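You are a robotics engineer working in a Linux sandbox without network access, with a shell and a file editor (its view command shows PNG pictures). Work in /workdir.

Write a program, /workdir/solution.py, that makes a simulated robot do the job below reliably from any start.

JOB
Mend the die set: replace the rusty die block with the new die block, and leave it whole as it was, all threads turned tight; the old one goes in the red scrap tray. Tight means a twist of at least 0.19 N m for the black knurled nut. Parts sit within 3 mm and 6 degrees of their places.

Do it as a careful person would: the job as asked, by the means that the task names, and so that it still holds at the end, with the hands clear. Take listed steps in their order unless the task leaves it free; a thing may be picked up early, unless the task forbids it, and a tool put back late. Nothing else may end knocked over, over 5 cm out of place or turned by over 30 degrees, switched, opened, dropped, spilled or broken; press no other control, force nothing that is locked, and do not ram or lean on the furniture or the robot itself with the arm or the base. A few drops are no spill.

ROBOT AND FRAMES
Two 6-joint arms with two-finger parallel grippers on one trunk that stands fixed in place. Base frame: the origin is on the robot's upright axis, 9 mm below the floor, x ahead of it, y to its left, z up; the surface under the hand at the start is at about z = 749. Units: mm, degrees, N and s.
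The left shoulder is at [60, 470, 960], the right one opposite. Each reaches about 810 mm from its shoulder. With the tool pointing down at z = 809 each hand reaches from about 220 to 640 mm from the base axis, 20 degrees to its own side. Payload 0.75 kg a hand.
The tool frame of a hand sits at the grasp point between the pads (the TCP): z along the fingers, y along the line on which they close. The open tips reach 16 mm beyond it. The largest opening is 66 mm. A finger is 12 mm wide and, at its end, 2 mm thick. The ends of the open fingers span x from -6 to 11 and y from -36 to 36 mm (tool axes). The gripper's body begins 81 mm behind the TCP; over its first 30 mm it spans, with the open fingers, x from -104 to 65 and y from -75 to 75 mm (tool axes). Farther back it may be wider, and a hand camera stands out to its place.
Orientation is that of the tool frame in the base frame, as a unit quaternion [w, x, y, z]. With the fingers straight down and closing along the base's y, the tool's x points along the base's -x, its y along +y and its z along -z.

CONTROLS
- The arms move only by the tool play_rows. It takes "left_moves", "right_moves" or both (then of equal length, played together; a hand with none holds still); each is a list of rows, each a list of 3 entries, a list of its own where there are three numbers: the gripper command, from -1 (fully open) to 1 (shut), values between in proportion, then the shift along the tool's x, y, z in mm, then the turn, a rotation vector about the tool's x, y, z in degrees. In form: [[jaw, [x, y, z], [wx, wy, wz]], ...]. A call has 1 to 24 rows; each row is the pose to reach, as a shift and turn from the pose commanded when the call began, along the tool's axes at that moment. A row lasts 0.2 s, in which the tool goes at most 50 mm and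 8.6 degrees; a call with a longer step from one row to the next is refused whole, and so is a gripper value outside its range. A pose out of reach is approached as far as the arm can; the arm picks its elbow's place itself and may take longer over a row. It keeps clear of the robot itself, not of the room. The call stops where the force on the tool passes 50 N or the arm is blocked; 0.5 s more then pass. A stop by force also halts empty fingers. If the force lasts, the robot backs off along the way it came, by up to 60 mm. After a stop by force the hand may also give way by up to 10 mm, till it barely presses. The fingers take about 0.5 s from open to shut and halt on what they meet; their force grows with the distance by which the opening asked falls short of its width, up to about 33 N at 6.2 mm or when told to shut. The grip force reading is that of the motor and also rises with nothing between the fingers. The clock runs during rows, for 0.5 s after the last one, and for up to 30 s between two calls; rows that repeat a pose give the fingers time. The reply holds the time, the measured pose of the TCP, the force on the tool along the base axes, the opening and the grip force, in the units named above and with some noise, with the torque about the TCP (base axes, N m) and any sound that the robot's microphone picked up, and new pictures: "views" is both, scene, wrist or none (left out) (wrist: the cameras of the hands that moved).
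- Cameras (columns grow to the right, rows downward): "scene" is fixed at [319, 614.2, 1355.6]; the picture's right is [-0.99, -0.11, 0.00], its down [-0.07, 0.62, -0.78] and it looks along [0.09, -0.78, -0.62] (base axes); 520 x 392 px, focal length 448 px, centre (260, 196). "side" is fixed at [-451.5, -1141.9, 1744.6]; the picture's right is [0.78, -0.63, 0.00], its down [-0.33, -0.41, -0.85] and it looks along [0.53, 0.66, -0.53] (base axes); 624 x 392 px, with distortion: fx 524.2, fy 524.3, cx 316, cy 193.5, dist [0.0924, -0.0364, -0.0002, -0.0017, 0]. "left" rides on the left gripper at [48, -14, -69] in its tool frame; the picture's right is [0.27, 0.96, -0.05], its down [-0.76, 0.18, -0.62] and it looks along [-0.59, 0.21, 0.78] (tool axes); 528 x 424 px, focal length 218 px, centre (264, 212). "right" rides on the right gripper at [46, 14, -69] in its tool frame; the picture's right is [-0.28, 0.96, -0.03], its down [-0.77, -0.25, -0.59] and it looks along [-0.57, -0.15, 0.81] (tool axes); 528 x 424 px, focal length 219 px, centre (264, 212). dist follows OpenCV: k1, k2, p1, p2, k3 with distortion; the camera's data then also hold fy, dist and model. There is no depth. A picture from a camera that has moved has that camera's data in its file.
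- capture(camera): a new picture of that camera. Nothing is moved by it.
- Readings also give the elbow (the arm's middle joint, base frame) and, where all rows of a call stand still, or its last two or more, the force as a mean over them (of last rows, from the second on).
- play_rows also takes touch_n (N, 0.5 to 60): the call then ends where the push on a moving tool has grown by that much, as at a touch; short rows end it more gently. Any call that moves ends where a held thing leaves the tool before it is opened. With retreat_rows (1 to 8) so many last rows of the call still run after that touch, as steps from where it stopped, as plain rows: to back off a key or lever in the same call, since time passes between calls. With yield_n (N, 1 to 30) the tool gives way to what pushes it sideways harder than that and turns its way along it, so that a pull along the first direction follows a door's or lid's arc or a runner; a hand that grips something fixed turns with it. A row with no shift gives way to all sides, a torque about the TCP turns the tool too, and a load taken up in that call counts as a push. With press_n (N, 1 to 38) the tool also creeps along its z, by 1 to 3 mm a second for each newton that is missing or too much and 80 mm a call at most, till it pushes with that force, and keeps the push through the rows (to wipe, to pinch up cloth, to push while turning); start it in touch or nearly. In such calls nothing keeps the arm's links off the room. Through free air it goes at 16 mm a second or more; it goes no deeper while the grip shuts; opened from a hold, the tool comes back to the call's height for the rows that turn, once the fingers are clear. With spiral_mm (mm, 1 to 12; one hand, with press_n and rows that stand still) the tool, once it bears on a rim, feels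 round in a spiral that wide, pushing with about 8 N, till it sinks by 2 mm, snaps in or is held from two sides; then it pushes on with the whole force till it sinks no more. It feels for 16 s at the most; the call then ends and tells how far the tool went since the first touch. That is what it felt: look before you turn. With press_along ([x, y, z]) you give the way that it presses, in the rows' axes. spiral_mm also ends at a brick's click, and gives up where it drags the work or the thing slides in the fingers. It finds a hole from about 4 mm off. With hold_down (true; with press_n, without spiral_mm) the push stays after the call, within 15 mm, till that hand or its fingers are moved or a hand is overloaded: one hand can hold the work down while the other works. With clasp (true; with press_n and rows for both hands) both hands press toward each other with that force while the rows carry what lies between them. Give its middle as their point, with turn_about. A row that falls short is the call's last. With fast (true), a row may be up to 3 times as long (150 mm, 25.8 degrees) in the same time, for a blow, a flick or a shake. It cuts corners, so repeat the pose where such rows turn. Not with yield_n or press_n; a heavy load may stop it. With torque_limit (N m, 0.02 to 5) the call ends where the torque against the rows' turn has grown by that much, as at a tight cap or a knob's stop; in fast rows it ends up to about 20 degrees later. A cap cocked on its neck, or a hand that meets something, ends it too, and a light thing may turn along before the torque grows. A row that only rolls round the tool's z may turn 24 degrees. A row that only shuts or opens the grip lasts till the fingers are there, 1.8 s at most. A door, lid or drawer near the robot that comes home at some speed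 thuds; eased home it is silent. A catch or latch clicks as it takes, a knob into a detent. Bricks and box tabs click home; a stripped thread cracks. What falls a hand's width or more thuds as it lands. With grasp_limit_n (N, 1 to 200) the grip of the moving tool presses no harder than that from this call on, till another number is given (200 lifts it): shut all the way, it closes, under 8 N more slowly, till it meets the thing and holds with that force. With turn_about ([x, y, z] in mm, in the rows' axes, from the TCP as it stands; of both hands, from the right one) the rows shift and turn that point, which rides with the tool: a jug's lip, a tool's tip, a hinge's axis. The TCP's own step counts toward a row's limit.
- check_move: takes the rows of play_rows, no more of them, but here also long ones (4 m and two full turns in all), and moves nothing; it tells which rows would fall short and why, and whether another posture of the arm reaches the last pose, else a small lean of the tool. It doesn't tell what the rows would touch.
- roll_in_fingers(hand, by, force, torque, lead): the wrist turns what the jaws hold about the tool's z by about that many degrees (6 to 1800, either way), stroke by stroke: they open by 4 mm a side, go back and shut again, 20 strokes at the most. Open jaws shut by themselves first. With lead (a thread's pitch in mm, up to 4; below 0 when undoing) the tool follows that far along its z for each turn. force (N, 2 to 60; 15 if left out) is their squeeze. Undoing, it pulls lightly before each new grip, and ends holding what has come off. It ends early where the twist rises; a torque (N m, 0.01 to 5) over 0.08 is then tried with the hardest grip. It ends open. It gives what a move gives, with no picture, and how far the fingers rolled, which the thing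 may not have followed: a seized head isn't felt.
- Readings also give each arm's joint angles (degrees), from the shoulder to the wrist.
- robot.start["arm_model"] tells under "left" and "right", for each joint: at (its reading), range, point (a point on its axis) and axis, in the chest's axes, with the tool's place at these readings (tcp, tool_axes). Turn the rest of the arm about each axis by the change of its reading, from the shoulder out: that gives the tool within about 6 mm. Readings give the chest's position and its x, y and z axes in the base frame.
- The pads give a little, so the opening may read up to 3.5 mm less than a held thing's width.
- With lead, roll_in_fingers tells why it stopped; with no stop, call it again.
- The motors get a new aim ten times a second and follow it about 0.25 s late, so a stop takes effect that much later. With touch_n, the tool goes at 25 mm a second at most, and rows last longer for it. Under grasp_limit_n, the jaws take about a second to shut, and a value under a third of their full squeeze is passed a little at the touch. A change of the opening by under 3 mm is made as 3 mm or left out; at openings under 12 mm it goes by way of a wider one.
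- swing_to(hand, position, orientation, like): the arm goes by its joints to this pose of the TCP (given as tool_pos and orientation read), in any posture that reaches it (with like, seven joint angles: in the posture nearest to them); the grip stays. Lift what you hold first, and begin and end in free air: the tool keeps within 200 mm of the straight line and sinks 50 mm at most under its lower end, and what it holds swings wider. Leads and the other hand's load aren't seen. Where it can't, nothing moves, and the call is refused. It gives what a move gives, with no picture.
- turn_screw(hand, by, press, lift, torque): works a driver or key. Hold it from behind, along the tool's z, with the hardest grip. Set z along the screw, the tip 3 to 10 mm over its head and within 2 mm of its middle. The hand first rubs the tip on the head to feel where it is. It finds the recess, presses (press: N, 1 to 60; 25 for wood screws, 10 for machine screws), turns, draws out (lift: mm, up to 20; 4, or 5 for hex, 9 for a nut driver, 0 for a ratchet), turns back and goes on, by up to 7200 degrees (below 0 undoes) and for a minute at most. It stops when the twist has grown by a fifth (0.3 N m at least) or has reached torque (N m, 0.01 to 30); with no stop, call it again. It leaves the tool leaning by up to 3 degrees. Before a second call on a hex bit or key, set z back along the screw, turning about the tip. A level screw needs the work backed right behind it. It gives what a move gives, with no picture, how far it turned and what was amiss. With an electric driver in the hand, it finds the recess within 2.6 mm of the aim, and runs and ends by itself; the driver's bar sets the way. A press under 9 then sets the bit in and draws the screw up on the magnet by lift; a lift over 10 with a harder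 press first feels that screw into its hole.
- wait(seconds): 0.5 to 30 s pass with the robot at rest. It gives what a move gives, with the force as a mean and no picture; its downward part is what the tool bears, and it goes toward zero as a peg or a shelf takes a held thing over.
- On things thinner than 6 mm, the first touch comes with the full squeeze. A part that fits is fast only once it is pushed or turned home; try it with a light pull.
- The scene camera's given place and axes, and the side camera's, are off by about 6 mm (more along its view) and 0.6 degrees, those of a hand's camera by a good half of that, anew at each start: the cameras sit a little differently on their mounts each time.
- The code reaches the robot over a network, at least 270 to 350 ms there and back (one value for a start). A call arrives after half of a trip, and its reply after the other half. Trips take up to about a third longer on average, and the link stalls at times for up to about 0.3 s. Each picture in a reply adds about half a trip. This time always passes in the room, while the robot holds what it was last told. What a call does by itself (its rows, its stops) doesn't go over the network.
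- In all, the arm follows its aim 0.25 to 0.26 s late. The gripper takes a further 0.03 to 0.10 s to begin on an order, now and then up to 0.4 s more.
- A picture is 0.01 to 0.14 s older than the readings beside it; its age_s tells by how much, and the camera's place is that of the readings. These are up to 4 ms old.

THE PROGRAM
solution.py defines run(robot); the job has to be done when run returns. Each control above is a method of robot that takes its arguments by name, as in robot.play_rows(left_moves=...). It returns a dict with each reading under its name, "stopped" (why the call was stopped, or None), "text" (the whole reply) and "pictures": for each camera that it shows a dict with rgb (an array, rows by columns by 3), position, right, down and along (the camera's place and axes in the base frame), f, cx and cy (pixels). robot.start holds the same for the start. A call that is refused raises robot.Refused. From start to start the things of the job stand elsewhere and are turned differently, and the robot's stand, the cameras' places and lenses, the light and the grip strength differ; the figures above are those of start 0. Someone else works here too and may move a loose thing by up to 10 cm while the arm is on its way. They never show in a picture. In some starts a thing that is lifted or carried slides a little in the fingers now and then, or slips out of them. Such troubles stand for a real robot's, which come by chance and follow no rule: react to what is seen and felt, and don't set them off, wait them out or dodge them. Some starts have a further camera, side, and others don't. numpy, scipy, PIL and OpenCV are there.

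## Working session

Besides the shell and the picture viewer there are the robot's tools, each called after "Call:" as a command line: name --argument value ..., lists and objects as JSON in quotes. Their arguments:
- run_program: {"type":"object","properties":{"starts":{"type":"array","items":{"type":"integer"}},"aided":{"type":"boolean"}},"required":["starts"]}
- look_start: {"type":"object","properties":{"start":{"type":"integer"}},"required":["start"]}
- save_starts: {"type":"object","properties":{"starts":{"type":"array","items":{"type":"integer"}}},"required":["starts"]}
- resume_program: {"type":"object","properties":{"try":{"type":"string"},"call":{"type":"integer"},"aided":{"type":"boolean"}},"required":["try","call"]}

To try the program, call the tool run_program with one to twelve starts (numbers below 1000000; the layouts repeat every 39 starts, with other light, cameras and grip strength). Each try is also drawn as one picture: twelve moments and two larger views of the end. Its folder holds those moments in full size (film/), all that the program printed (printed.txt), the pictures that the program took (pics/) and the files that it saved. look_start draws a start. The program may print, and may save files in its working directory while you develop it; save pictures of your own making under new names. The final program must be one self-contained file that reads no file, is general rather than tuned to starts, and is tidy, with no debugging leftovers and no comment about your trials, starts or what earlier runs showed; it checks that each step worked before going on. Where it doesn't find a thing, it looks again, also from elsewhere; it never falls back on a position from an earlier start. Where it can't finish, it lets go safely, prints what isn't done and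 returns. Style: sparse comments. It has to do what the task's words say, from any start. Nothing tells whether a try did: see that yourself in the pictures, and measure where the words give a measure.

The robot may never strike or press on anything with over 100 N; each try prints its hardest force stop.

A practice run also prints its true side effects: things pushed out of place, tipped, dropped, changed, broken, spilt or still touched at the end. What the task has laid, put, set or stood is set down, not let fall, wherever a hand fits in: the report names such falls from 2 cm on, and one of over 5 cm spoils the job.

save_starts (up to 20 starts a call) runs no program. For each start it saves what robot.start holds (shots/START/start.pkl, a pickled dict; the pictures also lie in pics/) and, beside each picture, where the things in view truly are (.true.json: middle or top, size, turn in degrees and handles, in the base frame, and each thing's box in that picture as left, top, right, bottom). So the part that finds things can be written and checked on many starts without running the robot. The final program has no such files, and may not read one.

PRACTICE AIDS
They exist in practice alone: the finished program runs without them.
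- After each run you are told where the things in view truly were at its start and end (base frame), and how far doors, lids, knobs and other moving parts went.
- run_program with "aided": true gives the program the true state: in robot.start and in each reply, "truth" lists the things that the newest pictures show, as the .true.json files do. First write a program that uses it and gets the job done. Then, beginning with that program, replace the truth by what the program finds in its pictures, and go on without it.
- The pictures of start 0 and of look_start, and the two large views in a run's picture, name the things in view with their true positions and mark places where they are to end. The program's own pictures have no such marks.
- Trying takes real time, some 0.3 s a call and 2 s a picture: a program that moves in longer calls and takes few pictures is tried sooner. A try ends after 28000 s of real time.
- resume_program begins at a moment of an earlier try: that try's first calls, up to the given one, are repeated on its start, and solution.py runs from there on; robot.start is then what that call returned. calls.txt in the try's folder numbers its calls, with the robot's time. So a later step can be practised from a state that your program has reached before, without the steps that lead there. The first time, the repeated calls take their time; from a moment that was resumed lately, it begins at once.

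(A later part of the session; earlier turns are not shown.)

```bash
cd /workdir/runs && for s in 11 23; do echo "#### $s"; awk '/== fit_new_block/{f=1} f' 023_start$s/log.txt | cut -c1-170 | head -60; done
```

```text
#### 11
== fit_new_block done: call 291 t 503 k 0.957
   f295 rusty:123/123(x47/47) punch:25/25 punch:24/25 
take punch pin [-0.44  0.02 -0.65 -0.04 -0.22 -0.17] 11.2
   f304 punch:4/11 [ 0.47 -0.03  0.54 -0.08  0.09  0.  ]
   f304 punch:8/11 [ 1.07 -0.06  1.36 -0.15  4.35  0.  ]
   f304 die:65/65(x9/9) new:55/55(x15/15) 
   f306 punch:7/12 [ 2.49 -0.19 -0.38 -0.6   6.05  0.01]
   f306 die:59/59(x9/9) new:38/38(x1/1) 
  line [ 0.56  0.4   0.65 -0.01  0.27  0.04] [ 0.04 -0.08 -0.05]
  enter 0.8 [3.1 2.2 8.1]
  enter 0.8 [1.1 0.6 8.1]
  enter 1.6 [-6.6 -2.6  2.7]
   f318 punch:11/12 [ 2.81 -0.22 -0.44 -0.73  6.74  0.02]
   f318 die:60/61(x11/11) new:61/62(x23/24) 
   f320 punch:11/12 [ 2.89 -0.25 -0.62 -0.83  6.89  0.02]
   f320 die:58/58(x10/10) new:47/47(x10/10) 
  line [-0.05 -0.87  0.55 -0.86  0.32 -0.24] [-0.31  0.27  0.36]
  enter 0.7 [0.8 0.3 8.8]
  enter 0.4 [-4.8 -3.1  3.1]
  enter 0.6 [ 8.1  3.3 10.8]
   f330 punch:11/12 [ 2.82 -0.25 -0.23 -0.87  7.13  0.02]
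   f330 die:58/58(x12/12) new:61/61(x24/24) 
   f332 punch:11/12 [ 2.62 -0.27  0.02 -0.9   7.05  0.02]
   f332 die:58/59(x11/11) new:51/51(x15/15) 
  line [-0.75 -0.42 -4.35 -0.22  0.47 -0.24] [ 0.   -0.07  0.24]
  enter 0.3 [-3.6 -1.8  3.1]
  enter 3.0 [-1.  -1.6  3.8]
  seat [-1.83 -0.61  5.71 -0.18 -0.11  0.09] [-10.1  -5.6   7.9]
  seat [ 0.56  0.55  5.01  0.37 -0.41  0.24] [-19.4  -9.9  14.5]
  seat [ 1.06  0.96  4.22  0.39 -0.41 -0.01] [-17.5  -9.1  16.7]
   f344 punch:8/12 [ 2.45 -0.28 -0.42 -1.01  7.35  0.03]
   f344 die:56/59(x8/8) new:36/36(x1/1) 
   f346 punch:10/12 [ 2.47 -0.3  -0.57 -1.09  7.21  0.03]
   f346 die:57/57(x10/10) new:45/46(x10/10) 
  line [ 0.11 -0.28 -1.4  -0.11  0.27 -0.07] [-0.08 -0.07  0.1 ]
  enter -0.0 [-4.6 -2.3  7.5]
  enter 0.3 [4.1 2.4 9.4]
  enter 0.5 [ 3.1  2.1 10.5]
Traceback (most recent call last):
  File "/workdir/dev/dbg.py", line 52, in dev_run
    getattr(job,st)();CHECK(job,st)
    ~~~~~~~~~~~~~~~^^
  File "/workdir/dev/p6_job.py", line 594, in move_pins
    self.persist(pin, lambda: self.move_pin(pin, x), (self.new, frame([x, 0, BLOCK_HEIGHT])))
    ~~~~~~~~~~~~^^^^^^^^^^^^^^^^^^^^^^^^^^^^^^^^^^^^^^^^^^^^^^^^^^^^^^^^^^^^^^^^^^^^^^^^^^^^^
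  File "/workdir/dev/p6_job.py", line 171, in persist
    action()
    ~~~~~~^^
  File "/workdir/dev/p6_job.py", line 594, in <lambda>
    self.persist(pin, lambda: self.move_pin(pin, x), (self.new, frame([x, 0, BLOCK_HEIGHT])))
                              ~~~~~~~~~~~~~^^^^^^^^
  File "/workdir/dev/p6_job.py", line 588, in move_pin
    self.fit_on(seat, [PIN_SHANK], -PIN_SHANK)
    ~~~~~~~~~~~^^^^^^^^^^^^^^^^^^^^^^^^^^^^^^^
  File "/workdir/dev/p6_job.py", line 382, in fit_on
    raise Failure(f"the {part.name} would not go onto its seat")
dbg.Failure: the punch pin would not go onto its seat

#### 23
== fit_new_block done: call 278 t 483 k 0.951
   f282 rusty:82/82(x33/33) punch:22/25 
take punch pin [-0.08 -0.09  0.06 -0.3  -0.47 -0.08] 11.0
   f292 punch:11/12 [ 0.32 -0.03  0.45 -0.13  0.33  0.02]
   f292 die:75/75(x17/17) new:71/75(x26/30) 
   f294 punch:12/12 [ 0.32 -0.05  0.73 -0.21  1.03  0.03]
   f294 die:69/69(x12/12) new:63/68(x20/25) 
  line [-1.05 -1.29 -3.86  0.29 -0.65  0.22] [-0.04  0.01 -0.21]
  enter 1.7 [-11.1 -15.5   4. ]
  enter 3.4 [-10.4 -14.2   1.1]
  seat [-0.11  1.22 -0.11  0.07  0.3  -0.22] [3.1 2.8 4. ]
   f302 die:80/80(x22/22) new:52/77(x8/33) 
SITS punch pin None 23 25 True [ 0.15 -0.11 -0.08  0.02  0.01  0.  ]
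   f306 rusty:122/123(x35/35) punch:25/25 
take punch pin [-0.27  0.03  0.08  0.12 -0.12  0.12] 10.9
   f316 punch:4/11 [ 0.92 -0.03  0.37 -0.05 -0.91 -0.  ]
   f316 punch:7/11 [ 1.04 -0.   -1.01  0.03 -3.95  0.  ]
   f316 die:139/139(x13/13) new:79/79(x18/18) 
   f318 punch:7/11 [ 1.93 -0.07 -1.61 -0.12 -4.15 -0.  ]
   f318 die:126/127(x9/9) new:72/72(x9/9) 
  line [-0.84 -0.94 -5.15 -0.96  0.14 -0.09] [-0.06 -0.06  0.12]
  enter -1.7 [-0.4 -1.5 10.4]
  enter -1.7 [-4.  -6.4 10.5]
  enter -1.8 [ 0.9  1.5 11.1]
   f327 punch:8/11 [ 2.11 -0.11 -2.22 -0.2  -4.68 -0.  ]
   f327 die:129/132(x9/10) new:79/80(x15/15) 
   f329 punch:8/11 [ 2.35 -0.13 -2.47 -0.19 -4.56 -0.  ]
   f329 die:123/125(x9/9) new:74/74(x10/10) 
  line [-0.7  -1.17 -3.89 -0.47  0.11  0.24] [-0.09  0.02 -0.2 ]
  enter -2.9 [-10.2 -11.   11. ]
  enter -2.9 [ 1.3  1.3 12.6]
  enter -2.9 [ 2.1  1.9 11.2]
   f336 punch:7/11 [ 2.29 -0.15 -2.55 -0.2  -4.51 -0.  ]
   f336 die:131/132(x9/9) new:79/79(x14/14) 
   f338 punch:8/11 [ 2.43 -0.16 -2.6  -0.19 -4.23 -0.  ]
   f338 die:125/126(x9/9) new:71/71(x7/7) 
  line [-0.36 -1.01 -4.13 -0.11  0.02  0.05] [-0.11 -0.13  0.01]
  enter -3.0 [ -8.9 -12.7  10.5]
  enter -3.1 [ 5.   6.9 14.4]
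  enter -3.1 [-4.5 -4.4 10.6]
   f348 punch:8/11 [ 2.25 -0.19 -2.71 -0.25 -3.64 -0.  ]
   f348 die:131/133(x9/10) new:79/80(x15/15) 
   f350 punch:7/11 [ 2.5  -0.19 -2.54 -0.21 -3.9  -0.  ]
   f350 die:126/126(x9/9) new:72/72(x10/10) 
  line [-0.93 -1.32 -4.51 -0.65  0.54 -0.15] [-0.03  0.08  0.16]
  enter -2.9 [ -8.5 -11.   10.3]
  enter -3.0 [-4.5 -6.3 14.8]
  enter -3.0 [ 0.5  0.8 15.1]
Traceback (most recent call last):
  File "/workdir/dev/dbg.py", line 52, in dev_run
    getattr(job,st)();CHECK(job,st)
    ~~~~~~~~~~~~~~~^^
  File "/workdir/dev/p6_job.py", line 594, in move_pins
    self.persist(pin, lambda: self.move_pin(pin, x), (self.new, frame([x, 0, BLOCK_HEIGHT])))
    ~~~~~~~~~~~~^^^^^^^^^^^^^^^^^^^^^^^^^^^^^^^^^^^^^^^^^^^^^^^^^^^^^^^^^^^^^^^^^^^^^^^^^^^^^
  File "/workdir/dev/p6_job.py", line 171, in persist
    action()
    ~~~~~~^^
  File "/workdir/dev/p6_job.py", line 594, in <lambda>
    self.persist(pin, lambda: self.move_pin(pin, x), (self.new, frame([x, 0, BLOCK_HEIGHT])))
```

```bash
cd /workdir/runs && grep -E "SITS|FOUND|LOST|DROPPED|TEXT" 023_start{32,3,5,14}/log.txt | cut -c1-190
```

```text
023_start32/log.txt:FOUND die set [   458.59   -207.17 -10001.86      0.        0.01   -138.54] [(456, -200, 770, -136, 0)]
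023_start32/log.txt:FOUND new die block [  327.98  -467.59 -9987.86     1.5      2.54   -17.67] [(330, -460, 762, 164, 3)]
023_start32/log.txt:SITS new die block None 155 155 True [-0.17  0.35  0.11 -0.11  0.03  0.01]
023_start32/log.txt:SITS punch pin None 24 25 True [ 0.2  -0.05 -0.06  0.01  0.01  0.  ]
023_start32/log.txt:SITS punch pin None 23 25 True [ 0.27  0.03 -0.05 -0.01  0.01 -0.  ]
023_start32/log.txt:SITS punch pin None 24 25 True [ 0.34 -0.06 -0.07  0.04  0.01  0.  ]
023_start32/log.txt:LOST die set
023_start32/log.txt:FOUND die set [-0.4  -0.38  0.06 -0.03  0.04 -0.12] [(451, -199, 770, -124, 0)]
023_start32/log.txt:LOST die set
023_start32/log.txt:FOUND die set [ 0.01 -0.09 -0.02  0.   -0.01  0.01] [(451, -199, 770, -124, 0)]
023_start32/log.txt:LOST die set
023_start32/log.txt:FOUND die set [-0.06  0.01  0.   -0.    0.    0.02] [(451, -199, 770, -124, 0)]
023_start32/log.txt:FOUND retainer [ 0.07 -0.14 40.99 -1.44 -1.23 -0.09] [(451, -198, 788, -124, 0)]
023_start32/log.txt:LOST die set
023_start32/log.txt:FOUND die set [ 0.1  -0.05  0.05  0.01  0.04 -0.06] [(451, -199, 770, -124, 0)]
023_start32/log.txt:LOST die set
023_start32/log.txt:FOUND die set [ 0.21  0.18  0.02  0.   -0.   -0.01] [(451, -199, 770, -124, 0)]
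023_start32/log.txt:LOST die set
023_start32/log.txt:FOUND die set [-0.44 -0.28  0.    0.   -0.    0.03] [(451, -199, 770, -124, 0)]
023_start32/log.txt:FOUND retainer [-1.72 -2.64 43.27  2.27 -3.27  0.12] [(451, -198, 788, -125, 0)]
023_start32/log.txt:LOST die set
023_start32/log.txt:FOUND die set [ 0.08 -0.47  0.03  0.03  0.06 -0.08] [(451, -199, 770, -124, 0)]
023_start32/log.txt:LOST die set
023_start32/log.txt:FOUND die set [ 0.05  0.24  0.06 -0.01  0.01  0.03] [(451, -199, 770, -124, 0)]
023_start32/log.txt:LOST die set
023_start32/log.txt:FOUND die set [ 0.06 -0.18  0.02  0.01 -0.01 -0.02] [(451, -199, 770, -124, 0)]
023_start32/log.txt:FOUND retainer [-2.22 -2.32 42.8   2.02 -2.89  0.03] [(452, -198, 788, -124, 0)]
023_start32/log.txt:LOST die set
023_start32/log.txt:FOUND die set [-1.03 -0.75  0.04  0.01  0.03  0.05] [(451, -199, 770, -124, 0)]
023_start32/log.txt:LOST die set
023_start32/log.txt:FOUND die set [-0.14  0.14  0.01  0.   -0.    0.01] [(451, -199, 770, -124, 0)]
023_start32/log.txt:LOST die set
023_start32/log.txt:FOUND die set [ 0.07 -0.17  0.    0.   -0.   -0.01] [(451, -199, 770, -124, 0)]
023_start32/log.txt:FOUND retainer [ 0.01  0.65 41.36 -0.72 -0.36  0.15] [(451, -199, 788, -124, 0)]
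023_start3/log.txt:FOUND die set [   439.7      -1.96 -10000.31     -0.        0.      -27.91] [(436, -3, 776, -26, 0)]
023_start3/log.txt:FOUND new die block [  424.81  -289.93 -9989.66     1.26     2.49   -16.57] [(420, -287, 768, 165, 3)]
023_start3/log.txt:FOUND die set [ 2.84  4.38  1.9   0.01  0.   -0.43] [(436, -3, 776, -26, 0)]
023_start3/log.txt:SITS new die block None 153 155 True [ 0.19  0.18  0.01 -0.03  0.01  0.13]
023_start3/log.txt:SITS punch pin None 15 25 True [ 0.09  0.18  0.05 -0.06  0.01 -0.  ]
023_start3/log.txt:SITS punch pin 0 14 25 True [ 0.27  0.06  0.03 -0.02  0.01 -0.  ]
023_start3/log.txt:SITS punch pin 60 12 25 True [ 0.37  0.12 -0.02 -0.04  0.02 -0.  ]
023_start3/log.txt:SITS punch pin None 0 23 False [0. 0. 0. 0. 0. 0.]
023_start3/log.txt:SITS punch pin 0 3 25 False [-0.02 -0.02 -0.01  0.   -0.    0.  ]
023_start3/log.txt:SITS punch pin 60 5 25 False [-0.23 -0.16 -0.01  0.06 -0.01 -0.  ]
023_start5/log.txt:FOUND die set [  420.95  -140.19 -9995.18     0.       0.     -45.57] [(424, -141, 775, -43, 0)]
023_start5/log.txt:FOUND new die block [  375.15  -476.31 -9987.35    -1.09     3.33    27.45] [(379, -473, 766, -151, 3)]
023_start5/log.txt:SITS new die block None 150 151 True [ 0.28  0.18  0.13 -0.08 -0.03  0.1 ]
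023_start5/log.txt:SITS punch pin None 22 25 True [-0.26 -0.01 -0.04 -0.01 -0.01  0.  ]
023_start5/log.txt:SITS punch pin None 20 25 True [ 0.03 -0.13 -0.05  0.06  0.    0.  ]
023_start5/log.txt:SITS punch pin None 18 25 True [ 0.11 -0.33 -0.13  0.14  0.01  0.  ]
023_start5/log.txt:LOST die set
023_start5/log.txt:FOUND die set [ 1.57 -1.44 -0.09 -0.05 -0.17 -0.23] [(423, -142, 775, -43, 0)]
023_start5/log.txt:LOST die set
023_start5/log.txt:FOUND die set [-0.15 -0.15 -0.08  0.   -0.    0.01] [(423, -142, 775, -43, 0)]
023_start5/log.txt:LOST die set
023_start5/log.txt:FOUND die set [ 0.22  0.11 -0.02 -0.01  0.   -0.02] [(423, -142, 775, -43, 0)]
023_start5/log.txt:FOUND retainer [ 0.96 -0.27 39.51  1.57 -0.86 -0.27] [(423, -142, 794, -43, 0)]
023_start5/log.txt:LOST die set
023_start5/log.txt:FOUND die set [ 1.31 -2.03 -0.03 -0.02 -0.03 -0.22] [(423, -142, 775, -43, 0)]
023_start5/log.txt:LOST die set
023_start5/log.txt:FOUND die set [ 0.27  0.34 -0.03 -0.    0.    0.01] [(423, -142, 775, -43, 0)]
023_start5/log.txt:LOST die set
023_start5/log.txt:FOUND die set [-0.39 -0.04 -0.03 -0.   -0.01 -0.03] [(423, -142, 775, -43, 0)]
023_start5/log.txt:FOUND retainer [-0.69  0.29 44.15 -0.8  -3.   -0.47] [(424, -142, 794, -43, 0)]
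023_start5/log.txt:LOST die set
023_start5/log.txt:FOUND die set [ 1.62 -1.29 -0.03 -0.01 -0.02 -0.2 ] [(423, -142, 775, -43, 0)]
023_start5/log.txt:LOST die set
023_start5/log.txt:FOUND die set [-0.22  0.08 -0.02 -0.01 -0.01  0.  ] [(423, -142, 775, -43, 0)]
023_start5/log.txt:LOST die set
023_start5/log.txt:FOUND die set [ 0.14 -0.42 -0.04  0.01  0.   -0.02] [(423, -142, 775, -43, 0)]
023_start5/log.txt:FOUND retainer [ 1.69  0.05 38.16  2.12  0.17 -0.14] [(424, -142, 794, -43, 0)]
023_start5/log.txt:LOST die set
023_start5/log.txt:FOUND die set [ 1.68 -2.14 -0.02 -0.03 -0.04 -0.19] [(423, -142, 775, -43, 0)]
023_start5/log.txt:LOST die set
023_start5/log.txt:FOUND die set [ 0.23  0.35 -0.03  0.    0.   -0.04] [(423, -142, 775, -43, 0)]
023_start5/log.txt:LOST die set
023_start5/log.txt:FOUND die set [-0.34 -0.01 -0.01 -0.01 -0.    0.02] [(423, -142, 775, -43, 0)]
023_start5/log.txt:FOUND retainer [ 1.5  -0.64 39.99  0.78  1.13 -0.21] [(424, -141, 794, -43, 0)]
023_start14/log.txt:FOUND die set [   394.67     35.23 -10002.23      0.        0.      -95.65] [(395, 36, 775, -99, 0)]
023_start14/log.txt:FOUND new die block [  484.43  -290.59 -9988.77     1.12    -3.1    -36.13] [(484, -288, 767, -37, 4)]
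023_start14/log.txt:SITS new die block None 151 151 True [-0.14  0.32  0.11 -0.12  0.03  0.01]
023_start14/log.txt:SITS punch pin None 16 25 True [ 0.06  0.14 -0.01 -0.09  0.   -0.  ]
023_start14/log.txt:SITS punch pin None 13 25 True [ 0.25  0.34 -0.03 -0.12  0.01 -0.  ]
023_start14/log.txt:SITS punch pin 0 16 25 True [-0.39  0.16 -0.   -0.06 -0.02  0.  ]
023_start14/log.txt:SITS punch pin None 14 25 True [ 0.13  0.34  0.01 -0.13  0.   -0.  ]
023_start14/log.txt:SITS punch pin 0 13 25 True [-0.36  0.32  0.02 -0.12 -0.02  0.  ]
023_start14/log.txt:SITS punch pin 60 13 25 True [ 0.19  0.19 -0.   -0.08  0.01 -0.  ]
023_start14/log.txt:SITS punch pin None 4 25 False [-0.04 -0.05  0.01  0.02 -0.   -0.  ]
023_start14/log.txt:SITS punch pin 0 4 25 False [ 0.18  0.04  0.02 -0.01  0.01 -0.  ]
023_start14/log.txt:SITS punch pin 60 2 25 False [ 0.02  0.21  0.03 -0.08  0.   -0.  ]
023_start14/log.txt:FOUND punch pin [  0.22  72.11  -0.02   0.     0.   -54.29] [(362, 47, 773, -108, 0), (327, -51, 773, -110, 0)]
```

```bash
cd /workdir && ls runs/023_start11/pics | sed -n 1,3p; python dev/mont.py /tmp/m.png 2 1 runs/023_start11/f304.jpg runs/023_start11/f320.jpg runs/023_start23/f294.jpg runs/023_start23/f318.jpg; cat dev/crop.py; cat dev/mont.py
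```

```text
000_left.json
000_left.png
000_right.json
import sys,cv2
f,x0,y0,x1,y1,sc,out=sys.argv[1:8]
i=cv2.imread(f)[int(y0):int(y1),int(x0):int(x1)]
cv2.imwrite(out,cv2.resize(i,None,fx=float(sc),fy=float(sc),interpolation=cv2.INTER_CUBIC))
import sys,cv2,numpy as np
def mont(ims,cols):
    h=max(i.shape[0] for i in ims);w=max(i.shape[1] for i in ims)
    rows=(len(ims)+cols-1)//cols
    o=np.zeros((rows*h,cols*w,3),np.uint8)
    for k,i in enumerate(ims):
        r,c=divmod(k,cols); o[r*h:r*h+i.shape[0],c*w:c*w+i.shape[1]]=i
    return o
if __name__=='__main__':
    out=sys.argv[1];cols=int(sys.argv[2]);sc=float(sys.argv[3])
    ims=[]
    for f in sys.argv[4:]:
        i=cv2.imread(f); i=cv2.resize(i,None,fx=sc,fy=sc,interpolation=cv2.INTER_CUBIC if sc>1 else cv2.INTER_AREA)
        cv2.putText(i,f[-28:],(2,12),0,0.4,(0,255,255),1); ims.append(i)
    cv2.imwrite(out,mont(ims,cols))
```

View /tmp/m.png

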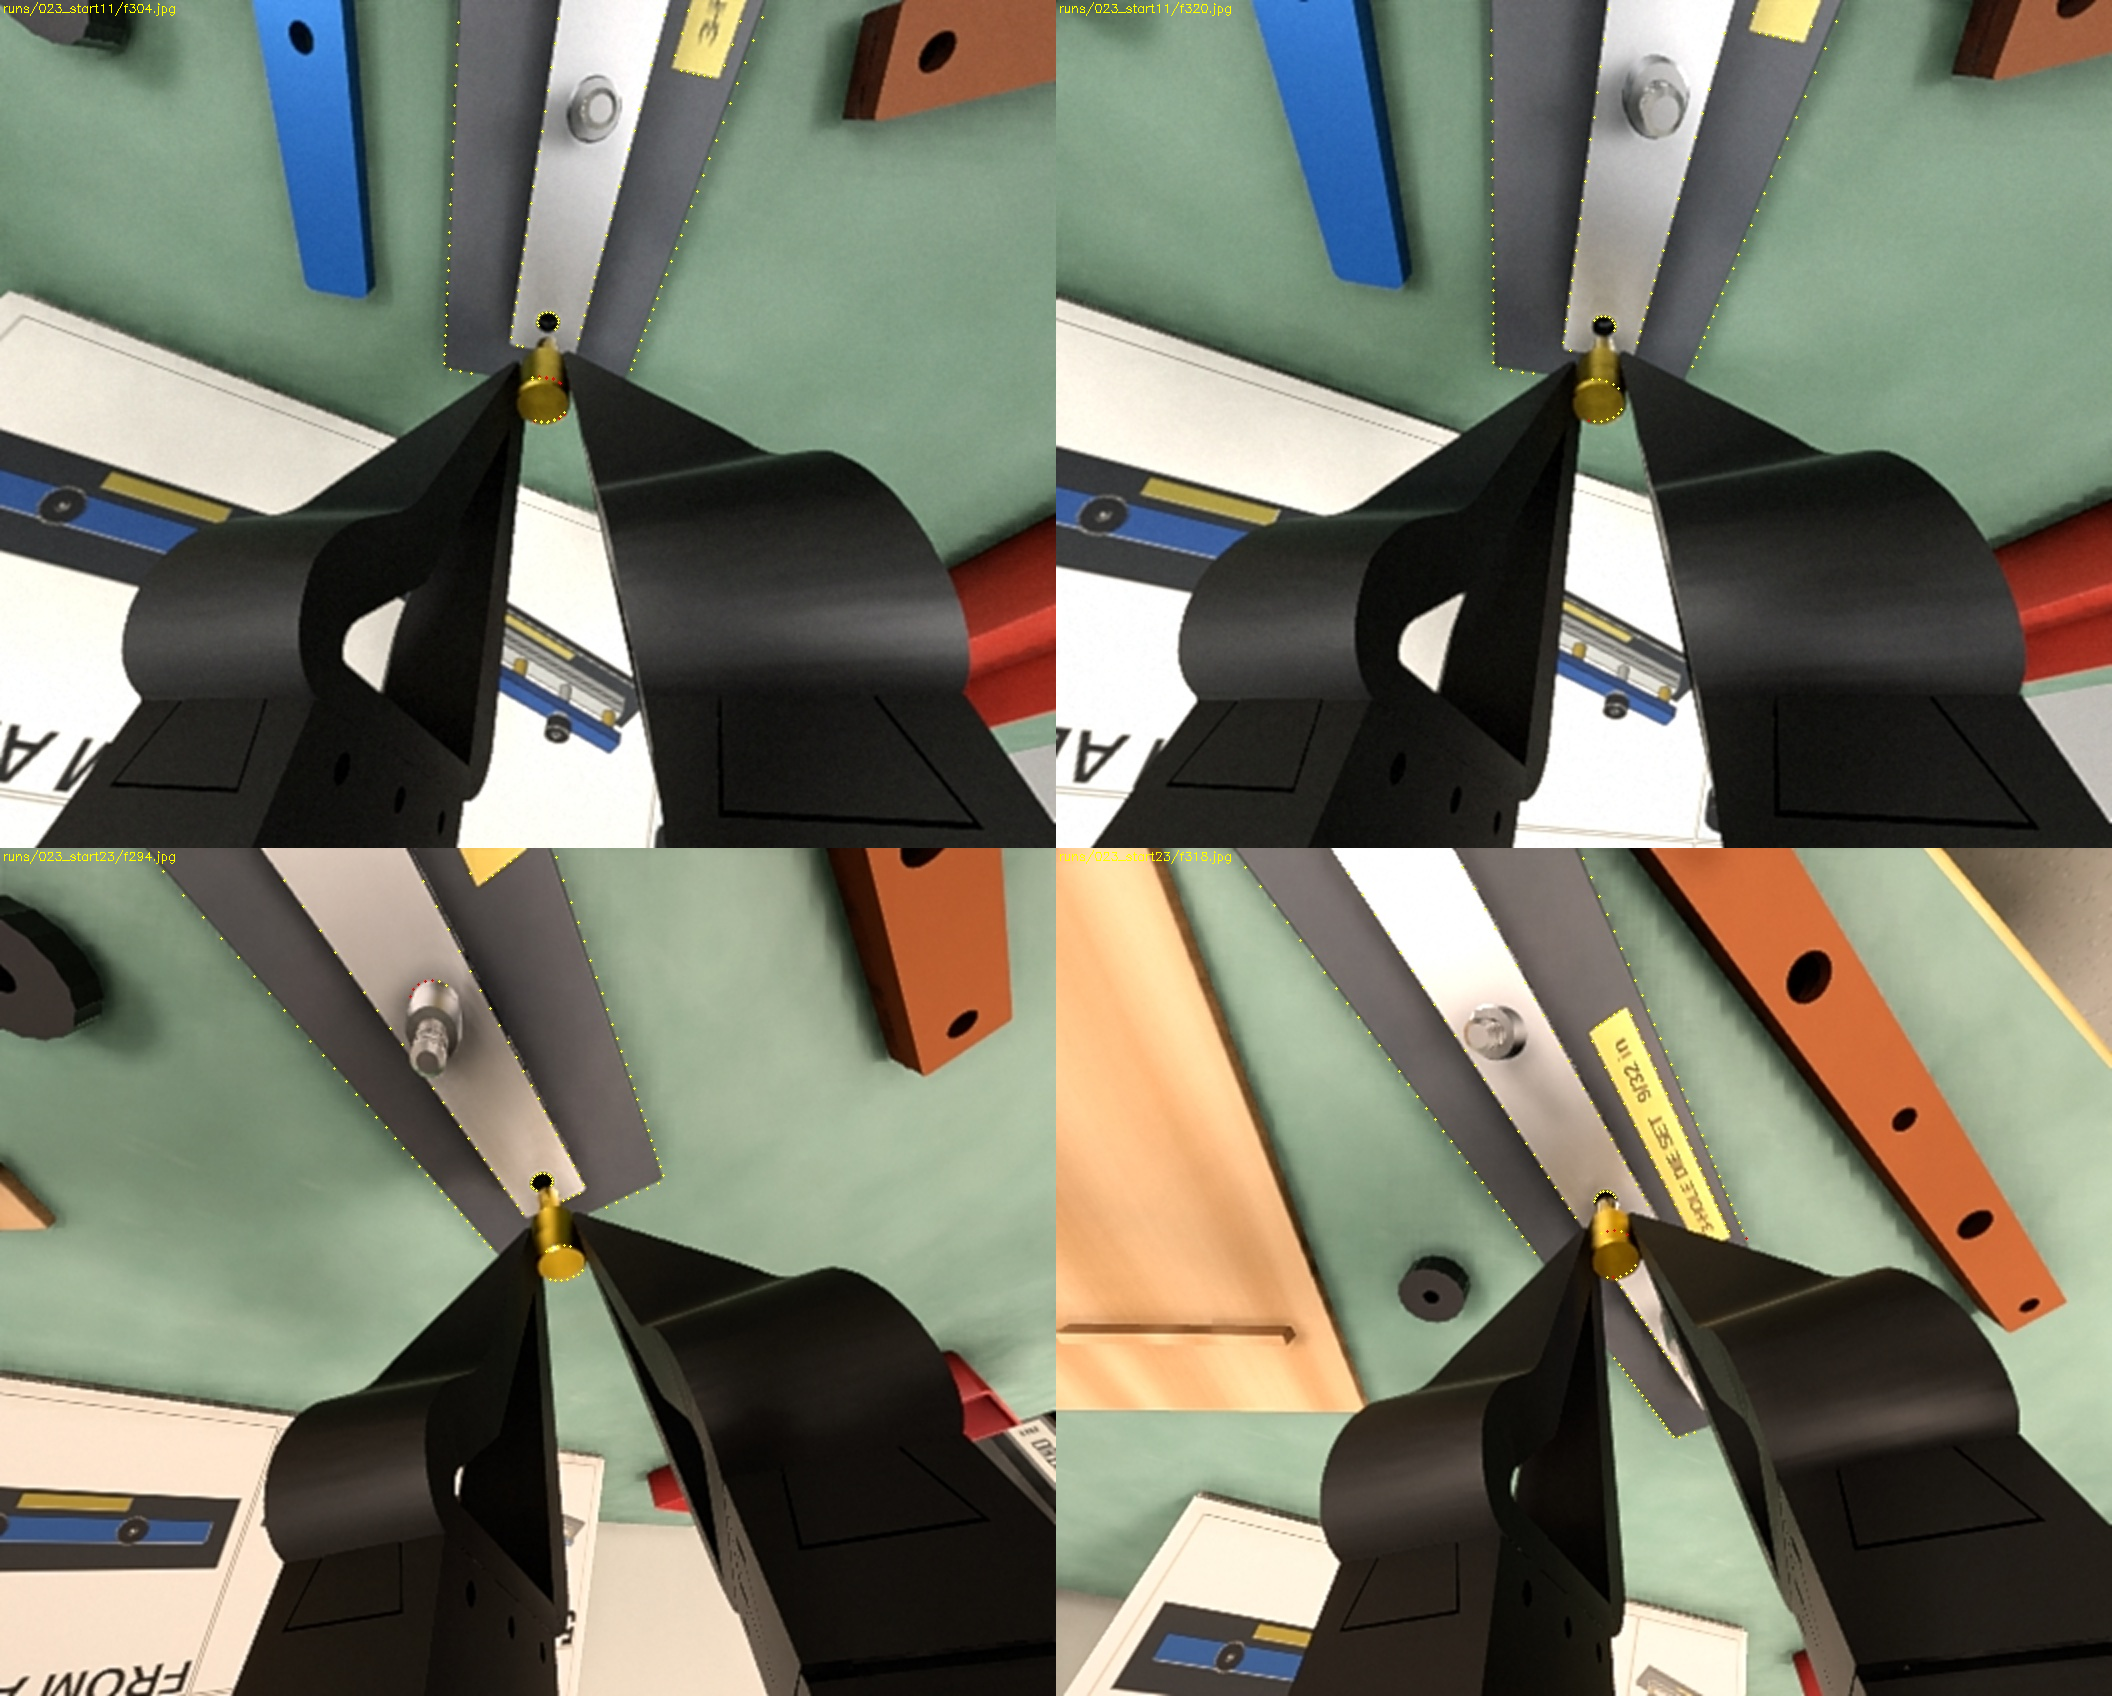

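```bash
cd /workdir && cat dev/p2_parts.py dev/p3_vision.py
```

```text
# ---------------------------------------------------------------- the parts

# Nominal sizes in mm; the common scale of all parts is measured.
STUDS = (-54.0, 54.0)
PINS = (-108.0, 0.0, 108.0)
SOLE_TOP, STUD_TOP = 10.0, 56.2
BLOCK_HEIGHT, RETAINER_HEIGHT, NUT_HEIGHT = 15.0, 9.0, 15.0
RETAINER_SEAT = 41.8
NUT_SEAT = RETAINER_SEAT + RETAINER_HEIGHT
PIN_HEAD, PIN_SHANK = 16.0, 14.0

# Mixes of red, green and blue in which a face outshines its surroundings.
DARK = (0.0, -0.7, -0.3)
BLUE = (-0.5, 0.0, 1.0)
STEEL = (0.0, 0.0, 1.0)
RUST = (1.0, -1.4, 0.0)
BRASS = (0.3, 1.0, -0.9)
LABEL = (0.5, 0.5, 0.0)
RED = (1.0, -1.0, 0.0)

# Least and greatest ratios of red to green and of blue to green.
GREYS = ((0.65, 0.82), (1.25, 1.35))
BLUES = ((0.0, 1.2), (0.9, 9.0))
BROWNS = ((1.3, 0.2), (2.8, 0.95))
YELLOWS = ((0.9, 0.0), (1.6, 0.7))
REDS = ((1.7, 0.3), (99.0, 9.0))


class Outline:
    """The edges of a solid; each may show some mm off its place, the more where shadows adjoin it."""

    def __init__(self, solid, tones, top_only=False, hole=False, off=0.12):
        self.solid, self.top_only, self.hole, self.off = solid, top_only or hole, hole, off
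        self.tones = np.float32(tones).reshape(-1, 3).T * (-1 if hole else 1)


class Part:
    """A rigid thing, placed relative to the table, another part or a hand."""

    def __init__(self, name, size, colours, solids, outlines):
        self.name, self.size, self.colours = name, np.array(size, float), np.array(colours)
        self.solids, self.outlines = solids, outlines
        self.round = size[0] == size[1]
        self.parent = self.origin = None


def holes(places, diameter, z, tone):
    return [Outline(Cylinder(diameter, z, z, x), tone, hole=True) for x in places]


def stud_tips():
    return [Outline(Cylinder(5.8, RETAINER_HEIGHT, STUD_TOP - RETAINER_SEAT - 0.6, x), (1, 0, 0)) for x in STUDS]


def make_sole():
    plate = Box(283.4, 71.8, 0, SOLE_TOP)
    label = Box(84.5, 12.6, SOLE_TOP, SOLE_TOP + 0.3, y=-24.8)
    studs = [Cylinder(10.6, SOLE_TOP, RETAINER_SEAT, x) for x in STUDS]
    tips = [Cylinder(6, RETAINER_SEAT, STUD_TOP, x) for x in STUDS]
    return Part("die set", (284, 72, SOLE_TOP), GREYS, [plate] + studs + tips,
                [Outline(plate, [DARK, STEEL], top_only=True, off=0.5), Outline(label, LABEL, top_only=True)])


def make_block(name, colours, tone, top_only):
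    bar = Box(236, 22, 0, BLOCK_HEIGHT)
    bright = np.maximum(tone, 0)
    bores = holes(STUDS, 11.5, BLOCK_HEIGHT, bright) + holes(PINS, 6.8, BLOCK_HEIGHT, bright)
    return Part(name, (236, 22, BLOCK_HEIGHT), colours, [bar], [Outline(bar, tone, top_only)] + bores)


def make_retainer():
    bar = Box(244, 22.3, 0, RETAINER_HEIGHT)
    return Part("retainer", (244, 22, RETAINER_HEIGHT), BLUES, [bar],
                [Outline(bar, BLUE, top_only=True)] + holes(STUDS, 6.6, RETAINER_HEIGHT, STEEL))


def make_nut():
    body = Cylinder(25.7, 3, NUT_HEIGHT)
    return Part("nut", (26, 26, NUT_HEIGHT), GREYS, [body],
                [Outline(body, DARK, off=0.2)] + holes([0], 6.2, NUT_HEIGHT, (0.4, 0.4, 0.4)))


def make_pin():
    head, shank = Cylinder(13, 0, PIN_HEAD), Cylinder(6.2, -PIN_SHANK, 0)
    return Part("punch pin", (13, 13, PIN_HEAD), YELLOWS, [head, shank], [Outline(head, BRASS, top_only=True)])


def make_tray():
    shell = Box(290, 130, 0, 35)
    return Part("scrap tray", (290, 130, 35), REDS, [], [Outline(shell, RED, off=0.5)])


# ---------------------------------------------------------------- seeing

TIP_Z = 16.0
FINGER_HULLS = (
    [[-1, 0, 16], [9, 0, 16], [9, 2, 16], [-1, 2, 16], [20, 26, -40], [20, 5, -40], [-25, 6, -50], [-22, 30, -50]],
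    [[x, y, z] for x, z in ((18, -30), (27, -42), (27, -54), (15, -66), (-25, -66), (-25, -50)) for y in (3, 36)],
)


def finger_outline(gap, camera_side):
    """Points on the fingers' silhouettes in the tool frame, their tangents, and points within."""
    points, tangents, within = [], [], []
    for side in (-1, 1):
        near = side * camera_side > 0
        front, back = np.array([9.0, gap / 2, TIP_Z]), np.array([-0.7, gap / 2, TIP_Z])
        lines = ((front + [0, 0.57 if near else -0.42, 0], [0.2, 0.435 if near else 0.45, -1], 1.4, 28),
                 (back - [0, 0.25 if near else 0.42, 0], [-0.374, 0.105, -1] if near else [-0.36, 0.1, -1], 2, 40),
                 (back, [1, 0, 0], 1.9, 7.8))
        mirror = np.array([1, side, 1])
        for start, along, first, last in lines:
            for t in np.linspace(first, last, 16):
                points.append((start + t * np.array(along)) * mirror)
                tangents.append(along * mirror)
                within.append([2, side * (gap / 2 + 5), -5])
    return np.array(points), np.array(tangents, float), np.array(within)


class View:
    """A picture, with the readings of the hand that took it."""

    def __init__(self, picture, hand):
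        self.rgb = picture["rgb"]
        self.image = cv2.GaussianBlur(np.float32(self.rgb / hand.cast), (0, 0), 0.7)
        self.f = picture["f"]
        self.centre = np.array([picture["cx"], picture["cy"]]) - 0.5
        self.given = frame(picture["position"], np.array([picture[a] for a in ("right", "down", "along")]).T)
        self.hand, self.joints, self.gap = hand, hand.joints, hand.gap
        self.covered = np.zeros(self.rgb.shape[:2], np.uint8)

    def pixels(self, points):
        return points[..., :2] / np.maximum(points[..., 2:], 3.0) * self.f + self.centre

    def rays(self, pixels):
        return np.c_[(pixels - self.centre) / self.f, np.ones(len(pixels))]

    def mask_fingers(self, mount):
        self.covered[:] = 0
        for side in (-1, 1):
            for hull in FINGER_HULLS:
                corners = (np.array(hull) + [0, self.gap / 2, 0]) * [1, side, 1]
                outline = cv2.convexHull(self.pixels(apply(inv(mount), corners)).round().astype(np.int32))
                cv2.fillConvexPoly(self.covered, outline, 1)
        self.covered = cv2.dilate(self.covered, np.ones((5, 5), np.uint8))

    def cast(self):
        """The camera's colour cast, from the slightly warm grey of the fingers."""
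        colours = self.image[cv2.erode(self.covered, np.ones((25, 25))) > 0]
        colours = colours[colours.sum(1) > np.median(colours.sum(1))]
        return np.median(colours / colours[:, 1:2], 0) * [1, 1, 1.1]

    def shows(self, pixels):
        height, width = self.covered.shape
        ok = ((pixels > 3) & (pixels < [width - 4, height - 4])).all(1)
        at = pixels[ok].round().astype(int)
        ok[ok] = self.covered[at[:, 1], at[:, 0]] == 0
        return ok

    def outward(self, T, points, tangents, within):
        """Pixels of outline points and the outline's outward normals there."""
        at = self.pixels(apply(T, points))
        along = unit(self.pixels(apply(T, points + 0.01 * tangents)) - at)
        normals = np.c_[-along[:, 1], along[:, 0]]
        inward = self.pixels(apply(T, points + 0.01 * (within - points))) - at
        return at, normals * -np.sign((normals * inward).sum(1))[:, None]

    def steps(self, at, normals, tones, reach, ceiling=None):
        """Offset along each normal at which one of the tones falls most sharply, and by how much."""
        reach = np.broadcast_to(reach, len(at))[:, None]
        offsets = np.arange(-np.ceil(reach.max()) - 1, np.ceil(reach.max()) + 1.01, 0.5)
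        along = np.c_[-normals[:, 1], normals[:, 0]]
        profile = 0
        for side in (-1, 0, 1):
            grid = ((at + side * along)[:, None] + offsets[:, None] * normals[:, None]).astype(np.float32)
            profile = profile + cv2.remap(self.image, grid, None, cv2.INTER_LINEAR,
                                          borderMode=cv2.BORDER_REPLICATE) @ tones / 3
        if ceiling:
            profile = np.maximum(profile, -ceiling)
        hidden = cv2.remap(self.covered, grid, None, cv2.INTER_NEAREST)[:, 1:-1]
        fall, offsets = (profile[:, :-2] - profile[:, 2:]).max(2), offsets[1:-1]
        peak = np.zeros(fall.shape, bool)
        peak[:, 1:-1] = (fall[:, 1:-1] >= fall[:, :-2]) & (fall[:, 1:-1] > fall[:, 2:])
        merit = fall * (1 - 0.5 * (offsets / reach) ** 2) * (peak & (abs(offsets) <= reach) & (hidden == 0))
        rows, best = np.arange(len(at)), merit[:, 1:-1].argmax(1) + 1
        a, b, c = fall[rows, best - 1], fall[rows, best], fall[rows, best + 1]
        fine = 0.25 * np.clip((c - a) / np.maximum(2 * b - a - c, 1e-3), -1, 1)
        return offsets[best] + fine, b * (merit[rows, best] > 0)


class Belief:
    """Joint Gaussian estimate of named groups of numbers."""

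    def __init__(self):
        self.x, self.P, self.slots = np.zeros(0), np.zeros((0, 0)), {}

    def __getitem__(self, key):
        return self.x[self.slots[key]]

    def reset(self, key, spread, value=0.0):
        if key not in self.slots:
            self.slots[key] = len(self.x) + np.arange(len(spread))
            self.x, self.P = np.pad(self.x, (0, len(spread))), np.pad(self.P, (0, len(spread)))
        i = self.slots[key]
        self.x[i] = value
        self.P[i, :] = self.P[:, i] = 0
        self.P[i, i] = np.square(spread)

    def spread(self, key):
        return np.sqrt(self.P.diagonal()[self.slots[key]])

    def loosen(self, key, spread, keep=1.0):
        i = self.slots[key]
        self.x[i] *= keep
        self.P[i, :] *= keep
        self.P[:, i] *= keep
        self.P[i, i] += np.square(spread)

    def observe(self, key, which, misses, spread):
        """Take in that some of a group's numbers are truly greater by these misses."""
        i = self.slots[key][which]
        gain = self.P[:, i] @ inv(self.P[np.ix_(i, i)] + np.diag(np.square(spread)))
        self.x += gain @ misses
        self.P -= gain @ self.P[i]

    def jacobian(self, function, indices):
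        base, columns = function(), []
        for i in indices:
            self.x[i] += 1e-4
            columns.append((function() - base) / 1e-4)
            self.x[i] -= 1e-4
        return base, np.stack(columns, -1)

    def snapshot(self):
        return self.x.copy(), self.P.copy()

    def restore(self, snapshot):
        self.x, self.P = snapshot[0].copy(), snapshot[1].copy()


def robust_step(J, miss, width, bias, edges, weight, pull):
    """The step that best explains the misses, and its covariance; stray points and whole stray edges count little."""
    _, first, edges = np.unique(edges, return_index=True, return_inverse=True)
    n, found = len(pull), np.isfinite(miss)
    J, miss = np.c_[J, np.eye(len(first))[edges]], np.where(found, miss, 0)
    step = np.zeros(J.shape[1])
    for tolerance in (5, 3, 2, 1.5, 1.5):
        w = found / (1 + ((miss - J @ step) / width / tolerance) ** 2) / width ** 2 / 3
        information = J.T * w @ J
        information[:n, :n] += weight
        information[n:, n:] += np.diag(1 / (bias[first] ** 2 + (step[n:] / tolerance) ** 2))
        step = np.linalg.solve(information, J.T * w @ miss + np.r_[weight @ pull, np.zeros(len(first))])
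    return step[:n], inv(information)[:n, :n]


class World:
    """Where the parts and the hands truly are, kept up by fitting outlines to pictures."""

    def __init__(self):
        self.belief = Belief()
        self.belief.reset("scale", [0.05], 1.0)
        self.belief.reset("table", [12.0], 745.0)
        self.parts = []

    @property
    def scale(self):
        return self.belief["scale"][0]

    @property
    def table(self):
        return self.belief["table"][0]

    def pose(self, part, view=None):
        if part is None:
            return frame(self.table * UP)
        if not isinstance(part, Part):
            return part.pose(view.joints if view is not None and view.hand is part else None)
        local = nudge(part.origin, self.belief[part])
        if isinstance(part.parent, Part):
            local[:3, 3] *= self.scale
        return self.pose(part.parent, view) @ local

    def point(self, part, local):
        return apply(self.pose(part), self.scale * np.asarray(local, float))

    def put(self, part, parent, origin, spread):
        """Place a part anew; an origin on another part is in nominal mm."""
        part.parent, part.origin = parent, origin
        self.belief.reset(part, spread)
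        if part not in self.parts:
            self.parts.append(part)

    def hand_over(self, part, parent, spread):
        self.put(part, parent, inv(self.pose(parent)) @ self.pose(part), spread)

    def seat(self, part, x, z):
        """The pose of a seat on the long axis of a part."""
        return frame(self.point(part, [x, 0, z]), self.pose(part))

    def camera(self, view):
        return view.hand.pose(view.joints) @ view.hand.mount

    def to_camera(self, view, part):
        return inv(self.camera(view)) @ self.pose(part, view) @ np.diag([self.scale] * 3 + [1])

    def unknowns(self, view, part):
        keys = ["scale", "table"] + view.hand.errors
        while isinstance(part, Part):
            keys.append(part)
            part = part.parent
        keys += part.errors if part else []
        return np.unique(np.concatenate([self.belief.slots[key] for key in keys]))

    def visible(self, view, part, transforms):
        """Yields each outline of the part with its unhidden points and their pixels, normals and edges."""
        T = transforms[part]
        for outline in part.outlines:
            points, tangents, within, edges = outline.solid.edges(inv(T)[:3, 3], outline.top_only)
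            at, normals = view.outward(T, points, tangents, within)
            depth = apply(T, points)[:, 2]
            ok = view.shows(at) & (depth > 25)
            points, at, normals, edges, depth = points[ok], at[ok], normals[ok], edges[ok], depth[ok]
            rays = view.rays(np.vstack([at - 1.5 * normals, at + 1.5 * normals]))
            nearest = np.full(len(rays), np.inf)
            for other, S in transforms.items() if len(at) else ():
                back = inv(S)
                for solid in other.solids:
                    if solid is not outline.solid and not (other is part and outline.hole):
                        nearest = np.minimum(nearest, solid.hit(back[:3, 3], rays @ back[:3, :3].T + 1e-12))
            ok = nearest.reshape(2, -1).min(0) > 0.98 * depth
            if ok.any():
                yield outline, points[ok], at[ok], normals[ok], edges[ok]

    def measure(self, view, parts, used, spread, shrink, farthest):
        """Yields, outline by outline, the edge offsets found and how they depend on the used unknowns."""
        transforms = {part: self.to_camera(view, part) for part in self.parts}
        for part in parts:
            own = self.unknowns(view, part)
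            outlines = list(self.visible(view, part, transforms))
            if outlines:
                T, dT = self.belief.jacobian(lambda: self.to_camera(view, part), own)
            for outline, points, at, normals, edges in outlines:
                seen = apply(T, points)
                zoom = view.f / seen[:, 2]
                slope = np.c_[normals, -(normals * seen[:, :2]).sum(1) / seen[:, 2]] * zoom[:, None]
                J = np.zeros((len(at), len(used)))
                J[:, np.searchsorted(used, own)] = np.einsum(
                    "ni,ijk,nj->nk", slope, dT[:3], np.c_[points, np.ones(len(at))], optimize=True)
                doubt = np.minimum(2.5 * np.sqrt((J @ spread * J).sum(1)), farthest * zoom)
                bias = np.hypot(0.15, outline.off * zoom)
                reach = np.maximum(1.5 + 2 * bias, shrink * np.minimum(doubt, 24))
                offset, strength = view.steps(at, normals, outline.tones, reach)
                yield (part, at), J, np.where(strength > 2.5, offset, np.inf), reach, bias, edges

    def fit(self, view, parts, farthest=25):
        """Update the belief from the parts' outlines; gives how well each part matched."""
        belief = self.belief
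        prior, P = belief.snapshot()
        used = np.unique(np.concatenate([self.unknowns(view, part) for part in parts]))
        spread = P[np.ix_(used, used)]
        weight, found = inv(spread), {part: Match() for part in parts}
        for shrink in (1, 0.6, 0.3, 0.15, 0, 0):
            measured = list(zip(*self.measure(view, parts, used, spread, shrink, farthest)))
            if not measured:
                belief.restore((prior, P))
                return found
            J, miss, reach, bias = map(np.concatenate, measured[1:5])
            edges = np.concatenate([16 * i + numbers for i, numbers in enumerate(measured[5])])
            step, narrowed = robust_step(J, miss, np.maximum(0.35, reach / 7), bias, edges,
                                         weight, (prior - belief.x)[used])
            belief.x[used] += step
        good = np.split(abs(miss - J @ step) < 0.45 + 2.2 * bias, np.cumsum([len(m) for m in measured[2]]))
        for (part, at), numbers, ok in zip(measured[0], measured[5], good):
            found[part].add(ok, numbers >= CROSS_EDGE)
            found[part].marks.append((at, ok))  # DEV
        gain = P[:, used] @ weight
        belief.x = prior + gain @ (belief.x - prior)[used]
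        P = P - gain @ (spread - narrowed) @ gain.T
        belief.P = (P + P.T) / 2
        return found

    def riders(self, part):
        """The part and all that sits on it."""
        return [part] + [rider for child in self.parts if child.parent is part for rider in self.riders(child)]

    def from_above(self, view, corner, shape, cell, height):
        """The picture laid onto a level plane, rows along x and columns along y, and where it is valid."""
        cells = np.indices(shape).reshape(2, -1).T
        points = apply(inv(self.camera(view)), np.c_[corner + cell * cells, np.full(len(cells), self.table + height)])
        pixels = view.pixels(points)
        valid = view.shows(pixels) & (points[:, 2] > 20)
        image = cv2.remap(view.image, np.float32(pixels).reshape(*shape, 2), None, cv2.INTER_LINEAR)
        return image, valid.reshape(shape)

    def candidates(self, view, part, around, radius, rest):
        """Level poses, resting at this height, at which the part's top face would explain edges in the picture."""
        cell = min(2.5, part.size[1] / 9)
        inner = int(radius / cell)
        half = inner + int(0.65 * part.size[0] / cell) + 4
        image, valid = self.from_above(view, around[:2] - cell * half, (2 * half, 2 * half), cell,
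                                       rest + self.scale * part.size[2])
        valid = cv2.erode(np.float32(valid), np.ones((5, 5)))
        marks = []
        for outline in part.outlines:
            slopes = np.array(np.gradient(cv2.GaussianBlur(image @ outline.tones[:, 0], (0, 0), 1.0)))
            field = -slopes * valid / (np.hypot(*slopes) + 4)
            points, tangents, within, _ = outline.solid.edges(1e4 * UP, True)
            normals = np.cross(tangents, UP)
            normals *= np.sign((normals * (points - within)).sum(1))[:, None]
            marks += [(point, normal, field) for point, normal in zip(points, normals)]
        points, normals, fields = zip(*marks)
        best, yaws = np.full((2 * inner, 2 * inner), -1.0), np.zeros((2 * inner, 2 * inner))
        for size in self.scale * np.array((0.9, 1, 1.1) if self.belief.spread("scale")[0] > 0.02 else (1,)):
            for yaw in [0] if part.round else np.arange(0, 360, 2.0):
                agreement = seen = 0
                starts = (size / cell * np.array(points) @ rot_z(yaw).T).round().astype(int) + half - inner
                for (i, j, _), (x, y, _), field in zip(starts, (normals @ rot_z(yaw).T).tolist(), fields):
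                    window = np.s_[i:i + 2 * inner, j:j + 2 * inner]
                    agreement += x * field[0][window] + y * field[1][window]
                    seen += valid[window]
                score = agreement / (seen + 0.5 * len(points))
                yaws[score > best] = yaw
                best = np.maximum(best, score)
        for _ in range(8):
            peak = np.unravel_index(best.argmax(), best.shape)
            if best[peak] > 0.12:
                yield frame([*(around[:2] + cell * (np.array(peak) - inner)), rest], rot_z(yaws[peak]))
            cv2.circle(best, (int(peak[1]), int(peak[0])), int(0.12 * part.size[0] / cell) + 4, -1, -1)

    def has_colour(self, view, part):
        """Whether a fair share of the part's top face has the part's colour."""
        grid = np.array([[x, y, 1] for x in np.linspace(-0.25, 0.25, 12) for y in (-0.32, 0.32)]) * part.size
        pixels = view.pixels(apply(self.to_camera(view, part), grid * [1 if part.round else 1.8, 1, 1]))
        columns, rows = pixels[view.shows(pixels)].round().astype(int).T
        colours = view.image[rows, columns] + 2
        ratios = colours[:, ::2] / colours[:, 1:2]
        return ((ratios > part.colours[0]) & (ratios < part.colours[1])).all(1).sum() > 0.25 * len(rows)

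    def find(self, view, part, around, radius, rest=0.0, least=0.6):
        """Search the picture for a loose part with all that sits on it; the belief changes only if it is found."""
        before = best = self.belief.snapshot(), part.parent, part.origin
        spread = [20, 20, 8, 7, 5, 4] if rest else [20, 20, 0.1, 0.1, 0.1, 4]
        most = 0
        for pose in list(self.candidates(view, part, np.asarray(around, float), radius, rest)):
            self.belief.restore(before[0])
            self.put(part, None, pose, spread)
            if self.has_colour(view, part):
                found = self.fit(view, self.riders(part), 14)
                merit = sum(match.good - least * match.seen for rider, match in found.items()
                            if rider is part or not rider.round) - 0.05 * part.size[0]
                if merit > most:
                    DEBUG("cand", part.name, pose[:2, 3].round(), round(heading(pose[:, 0])), [f'{m.good}/{m.seen} x{m.cross_good}/{m.cross_seen}' for m in found.values()][:2], round(merit))
                    most, best = merit, (self.belief.snapshot(), None, part.origin)
        self.belief.restore(best[0])
        part.parent, part.origin = best[1:]
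        return most > 0


class Match:
    """How much of a part's expected outline a picture bears out: all of it, and what runs across its length."""

    def __init__(self):
        self.seen = self.good = self.cross_seen = self.cross_good = 0
        self.marks = []  # DEV

    def add(self, good, across):
        self.seen, self.good = self.seen + len(good), self.good + good.sum()
        self.cross_seen, self.cross_good = self.cross_seen + across.sum(), self.cross_good + good[across].sum()


def fit_mount(view, given):
    """The camera's true place on the hand, from the open fingers; also the share of them matched."""
    points, tangents, within = finger_outline(view.gap, given[1, 3])
    spread = np.array([2.5, 2.5, 3.5, 0.25, 0.25, 0.25])
    error = np.zeros(6)

    def project(e):
        return view.pixels(apply(inv(nudge(given, e)), points))

    for reach in (28, 20, 12, 6, 3, 2, 2):
        at, normals = view.outward(inv(nudge(given, error)), points, tangents, within)
        offset, strength = view.steps(at, normals, np.float32([[-0.3], [-0.55], [-0.15]]), reach, 75 if reach > 3 else None)
        ok = (strength > 6) & view.shows(at)
        J = np.stack([((project(error + 1e-3 * e) - at) * normals).sum(1) / 1e-3 for e in np.eye(6)], 1)
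        width, step = max(0.3, reach / 10), np.zeros(6)
        for tolerance in (5, 3, 1.5, 1.5):
            w = ok / (1 + ((offset - J @ step) / width / tolerance) ** 2) / width ** 2 / 3
            step = np.linalg.solve(J.T * w @ J + np.diag(spread ** -2), J.T * w @ offset - error / spread ** 2)
        error += step
    good = ok & (abs(offset - J @ step) < 0.6)
    return error, good.reshape(6, -1).mean(1).min()
```

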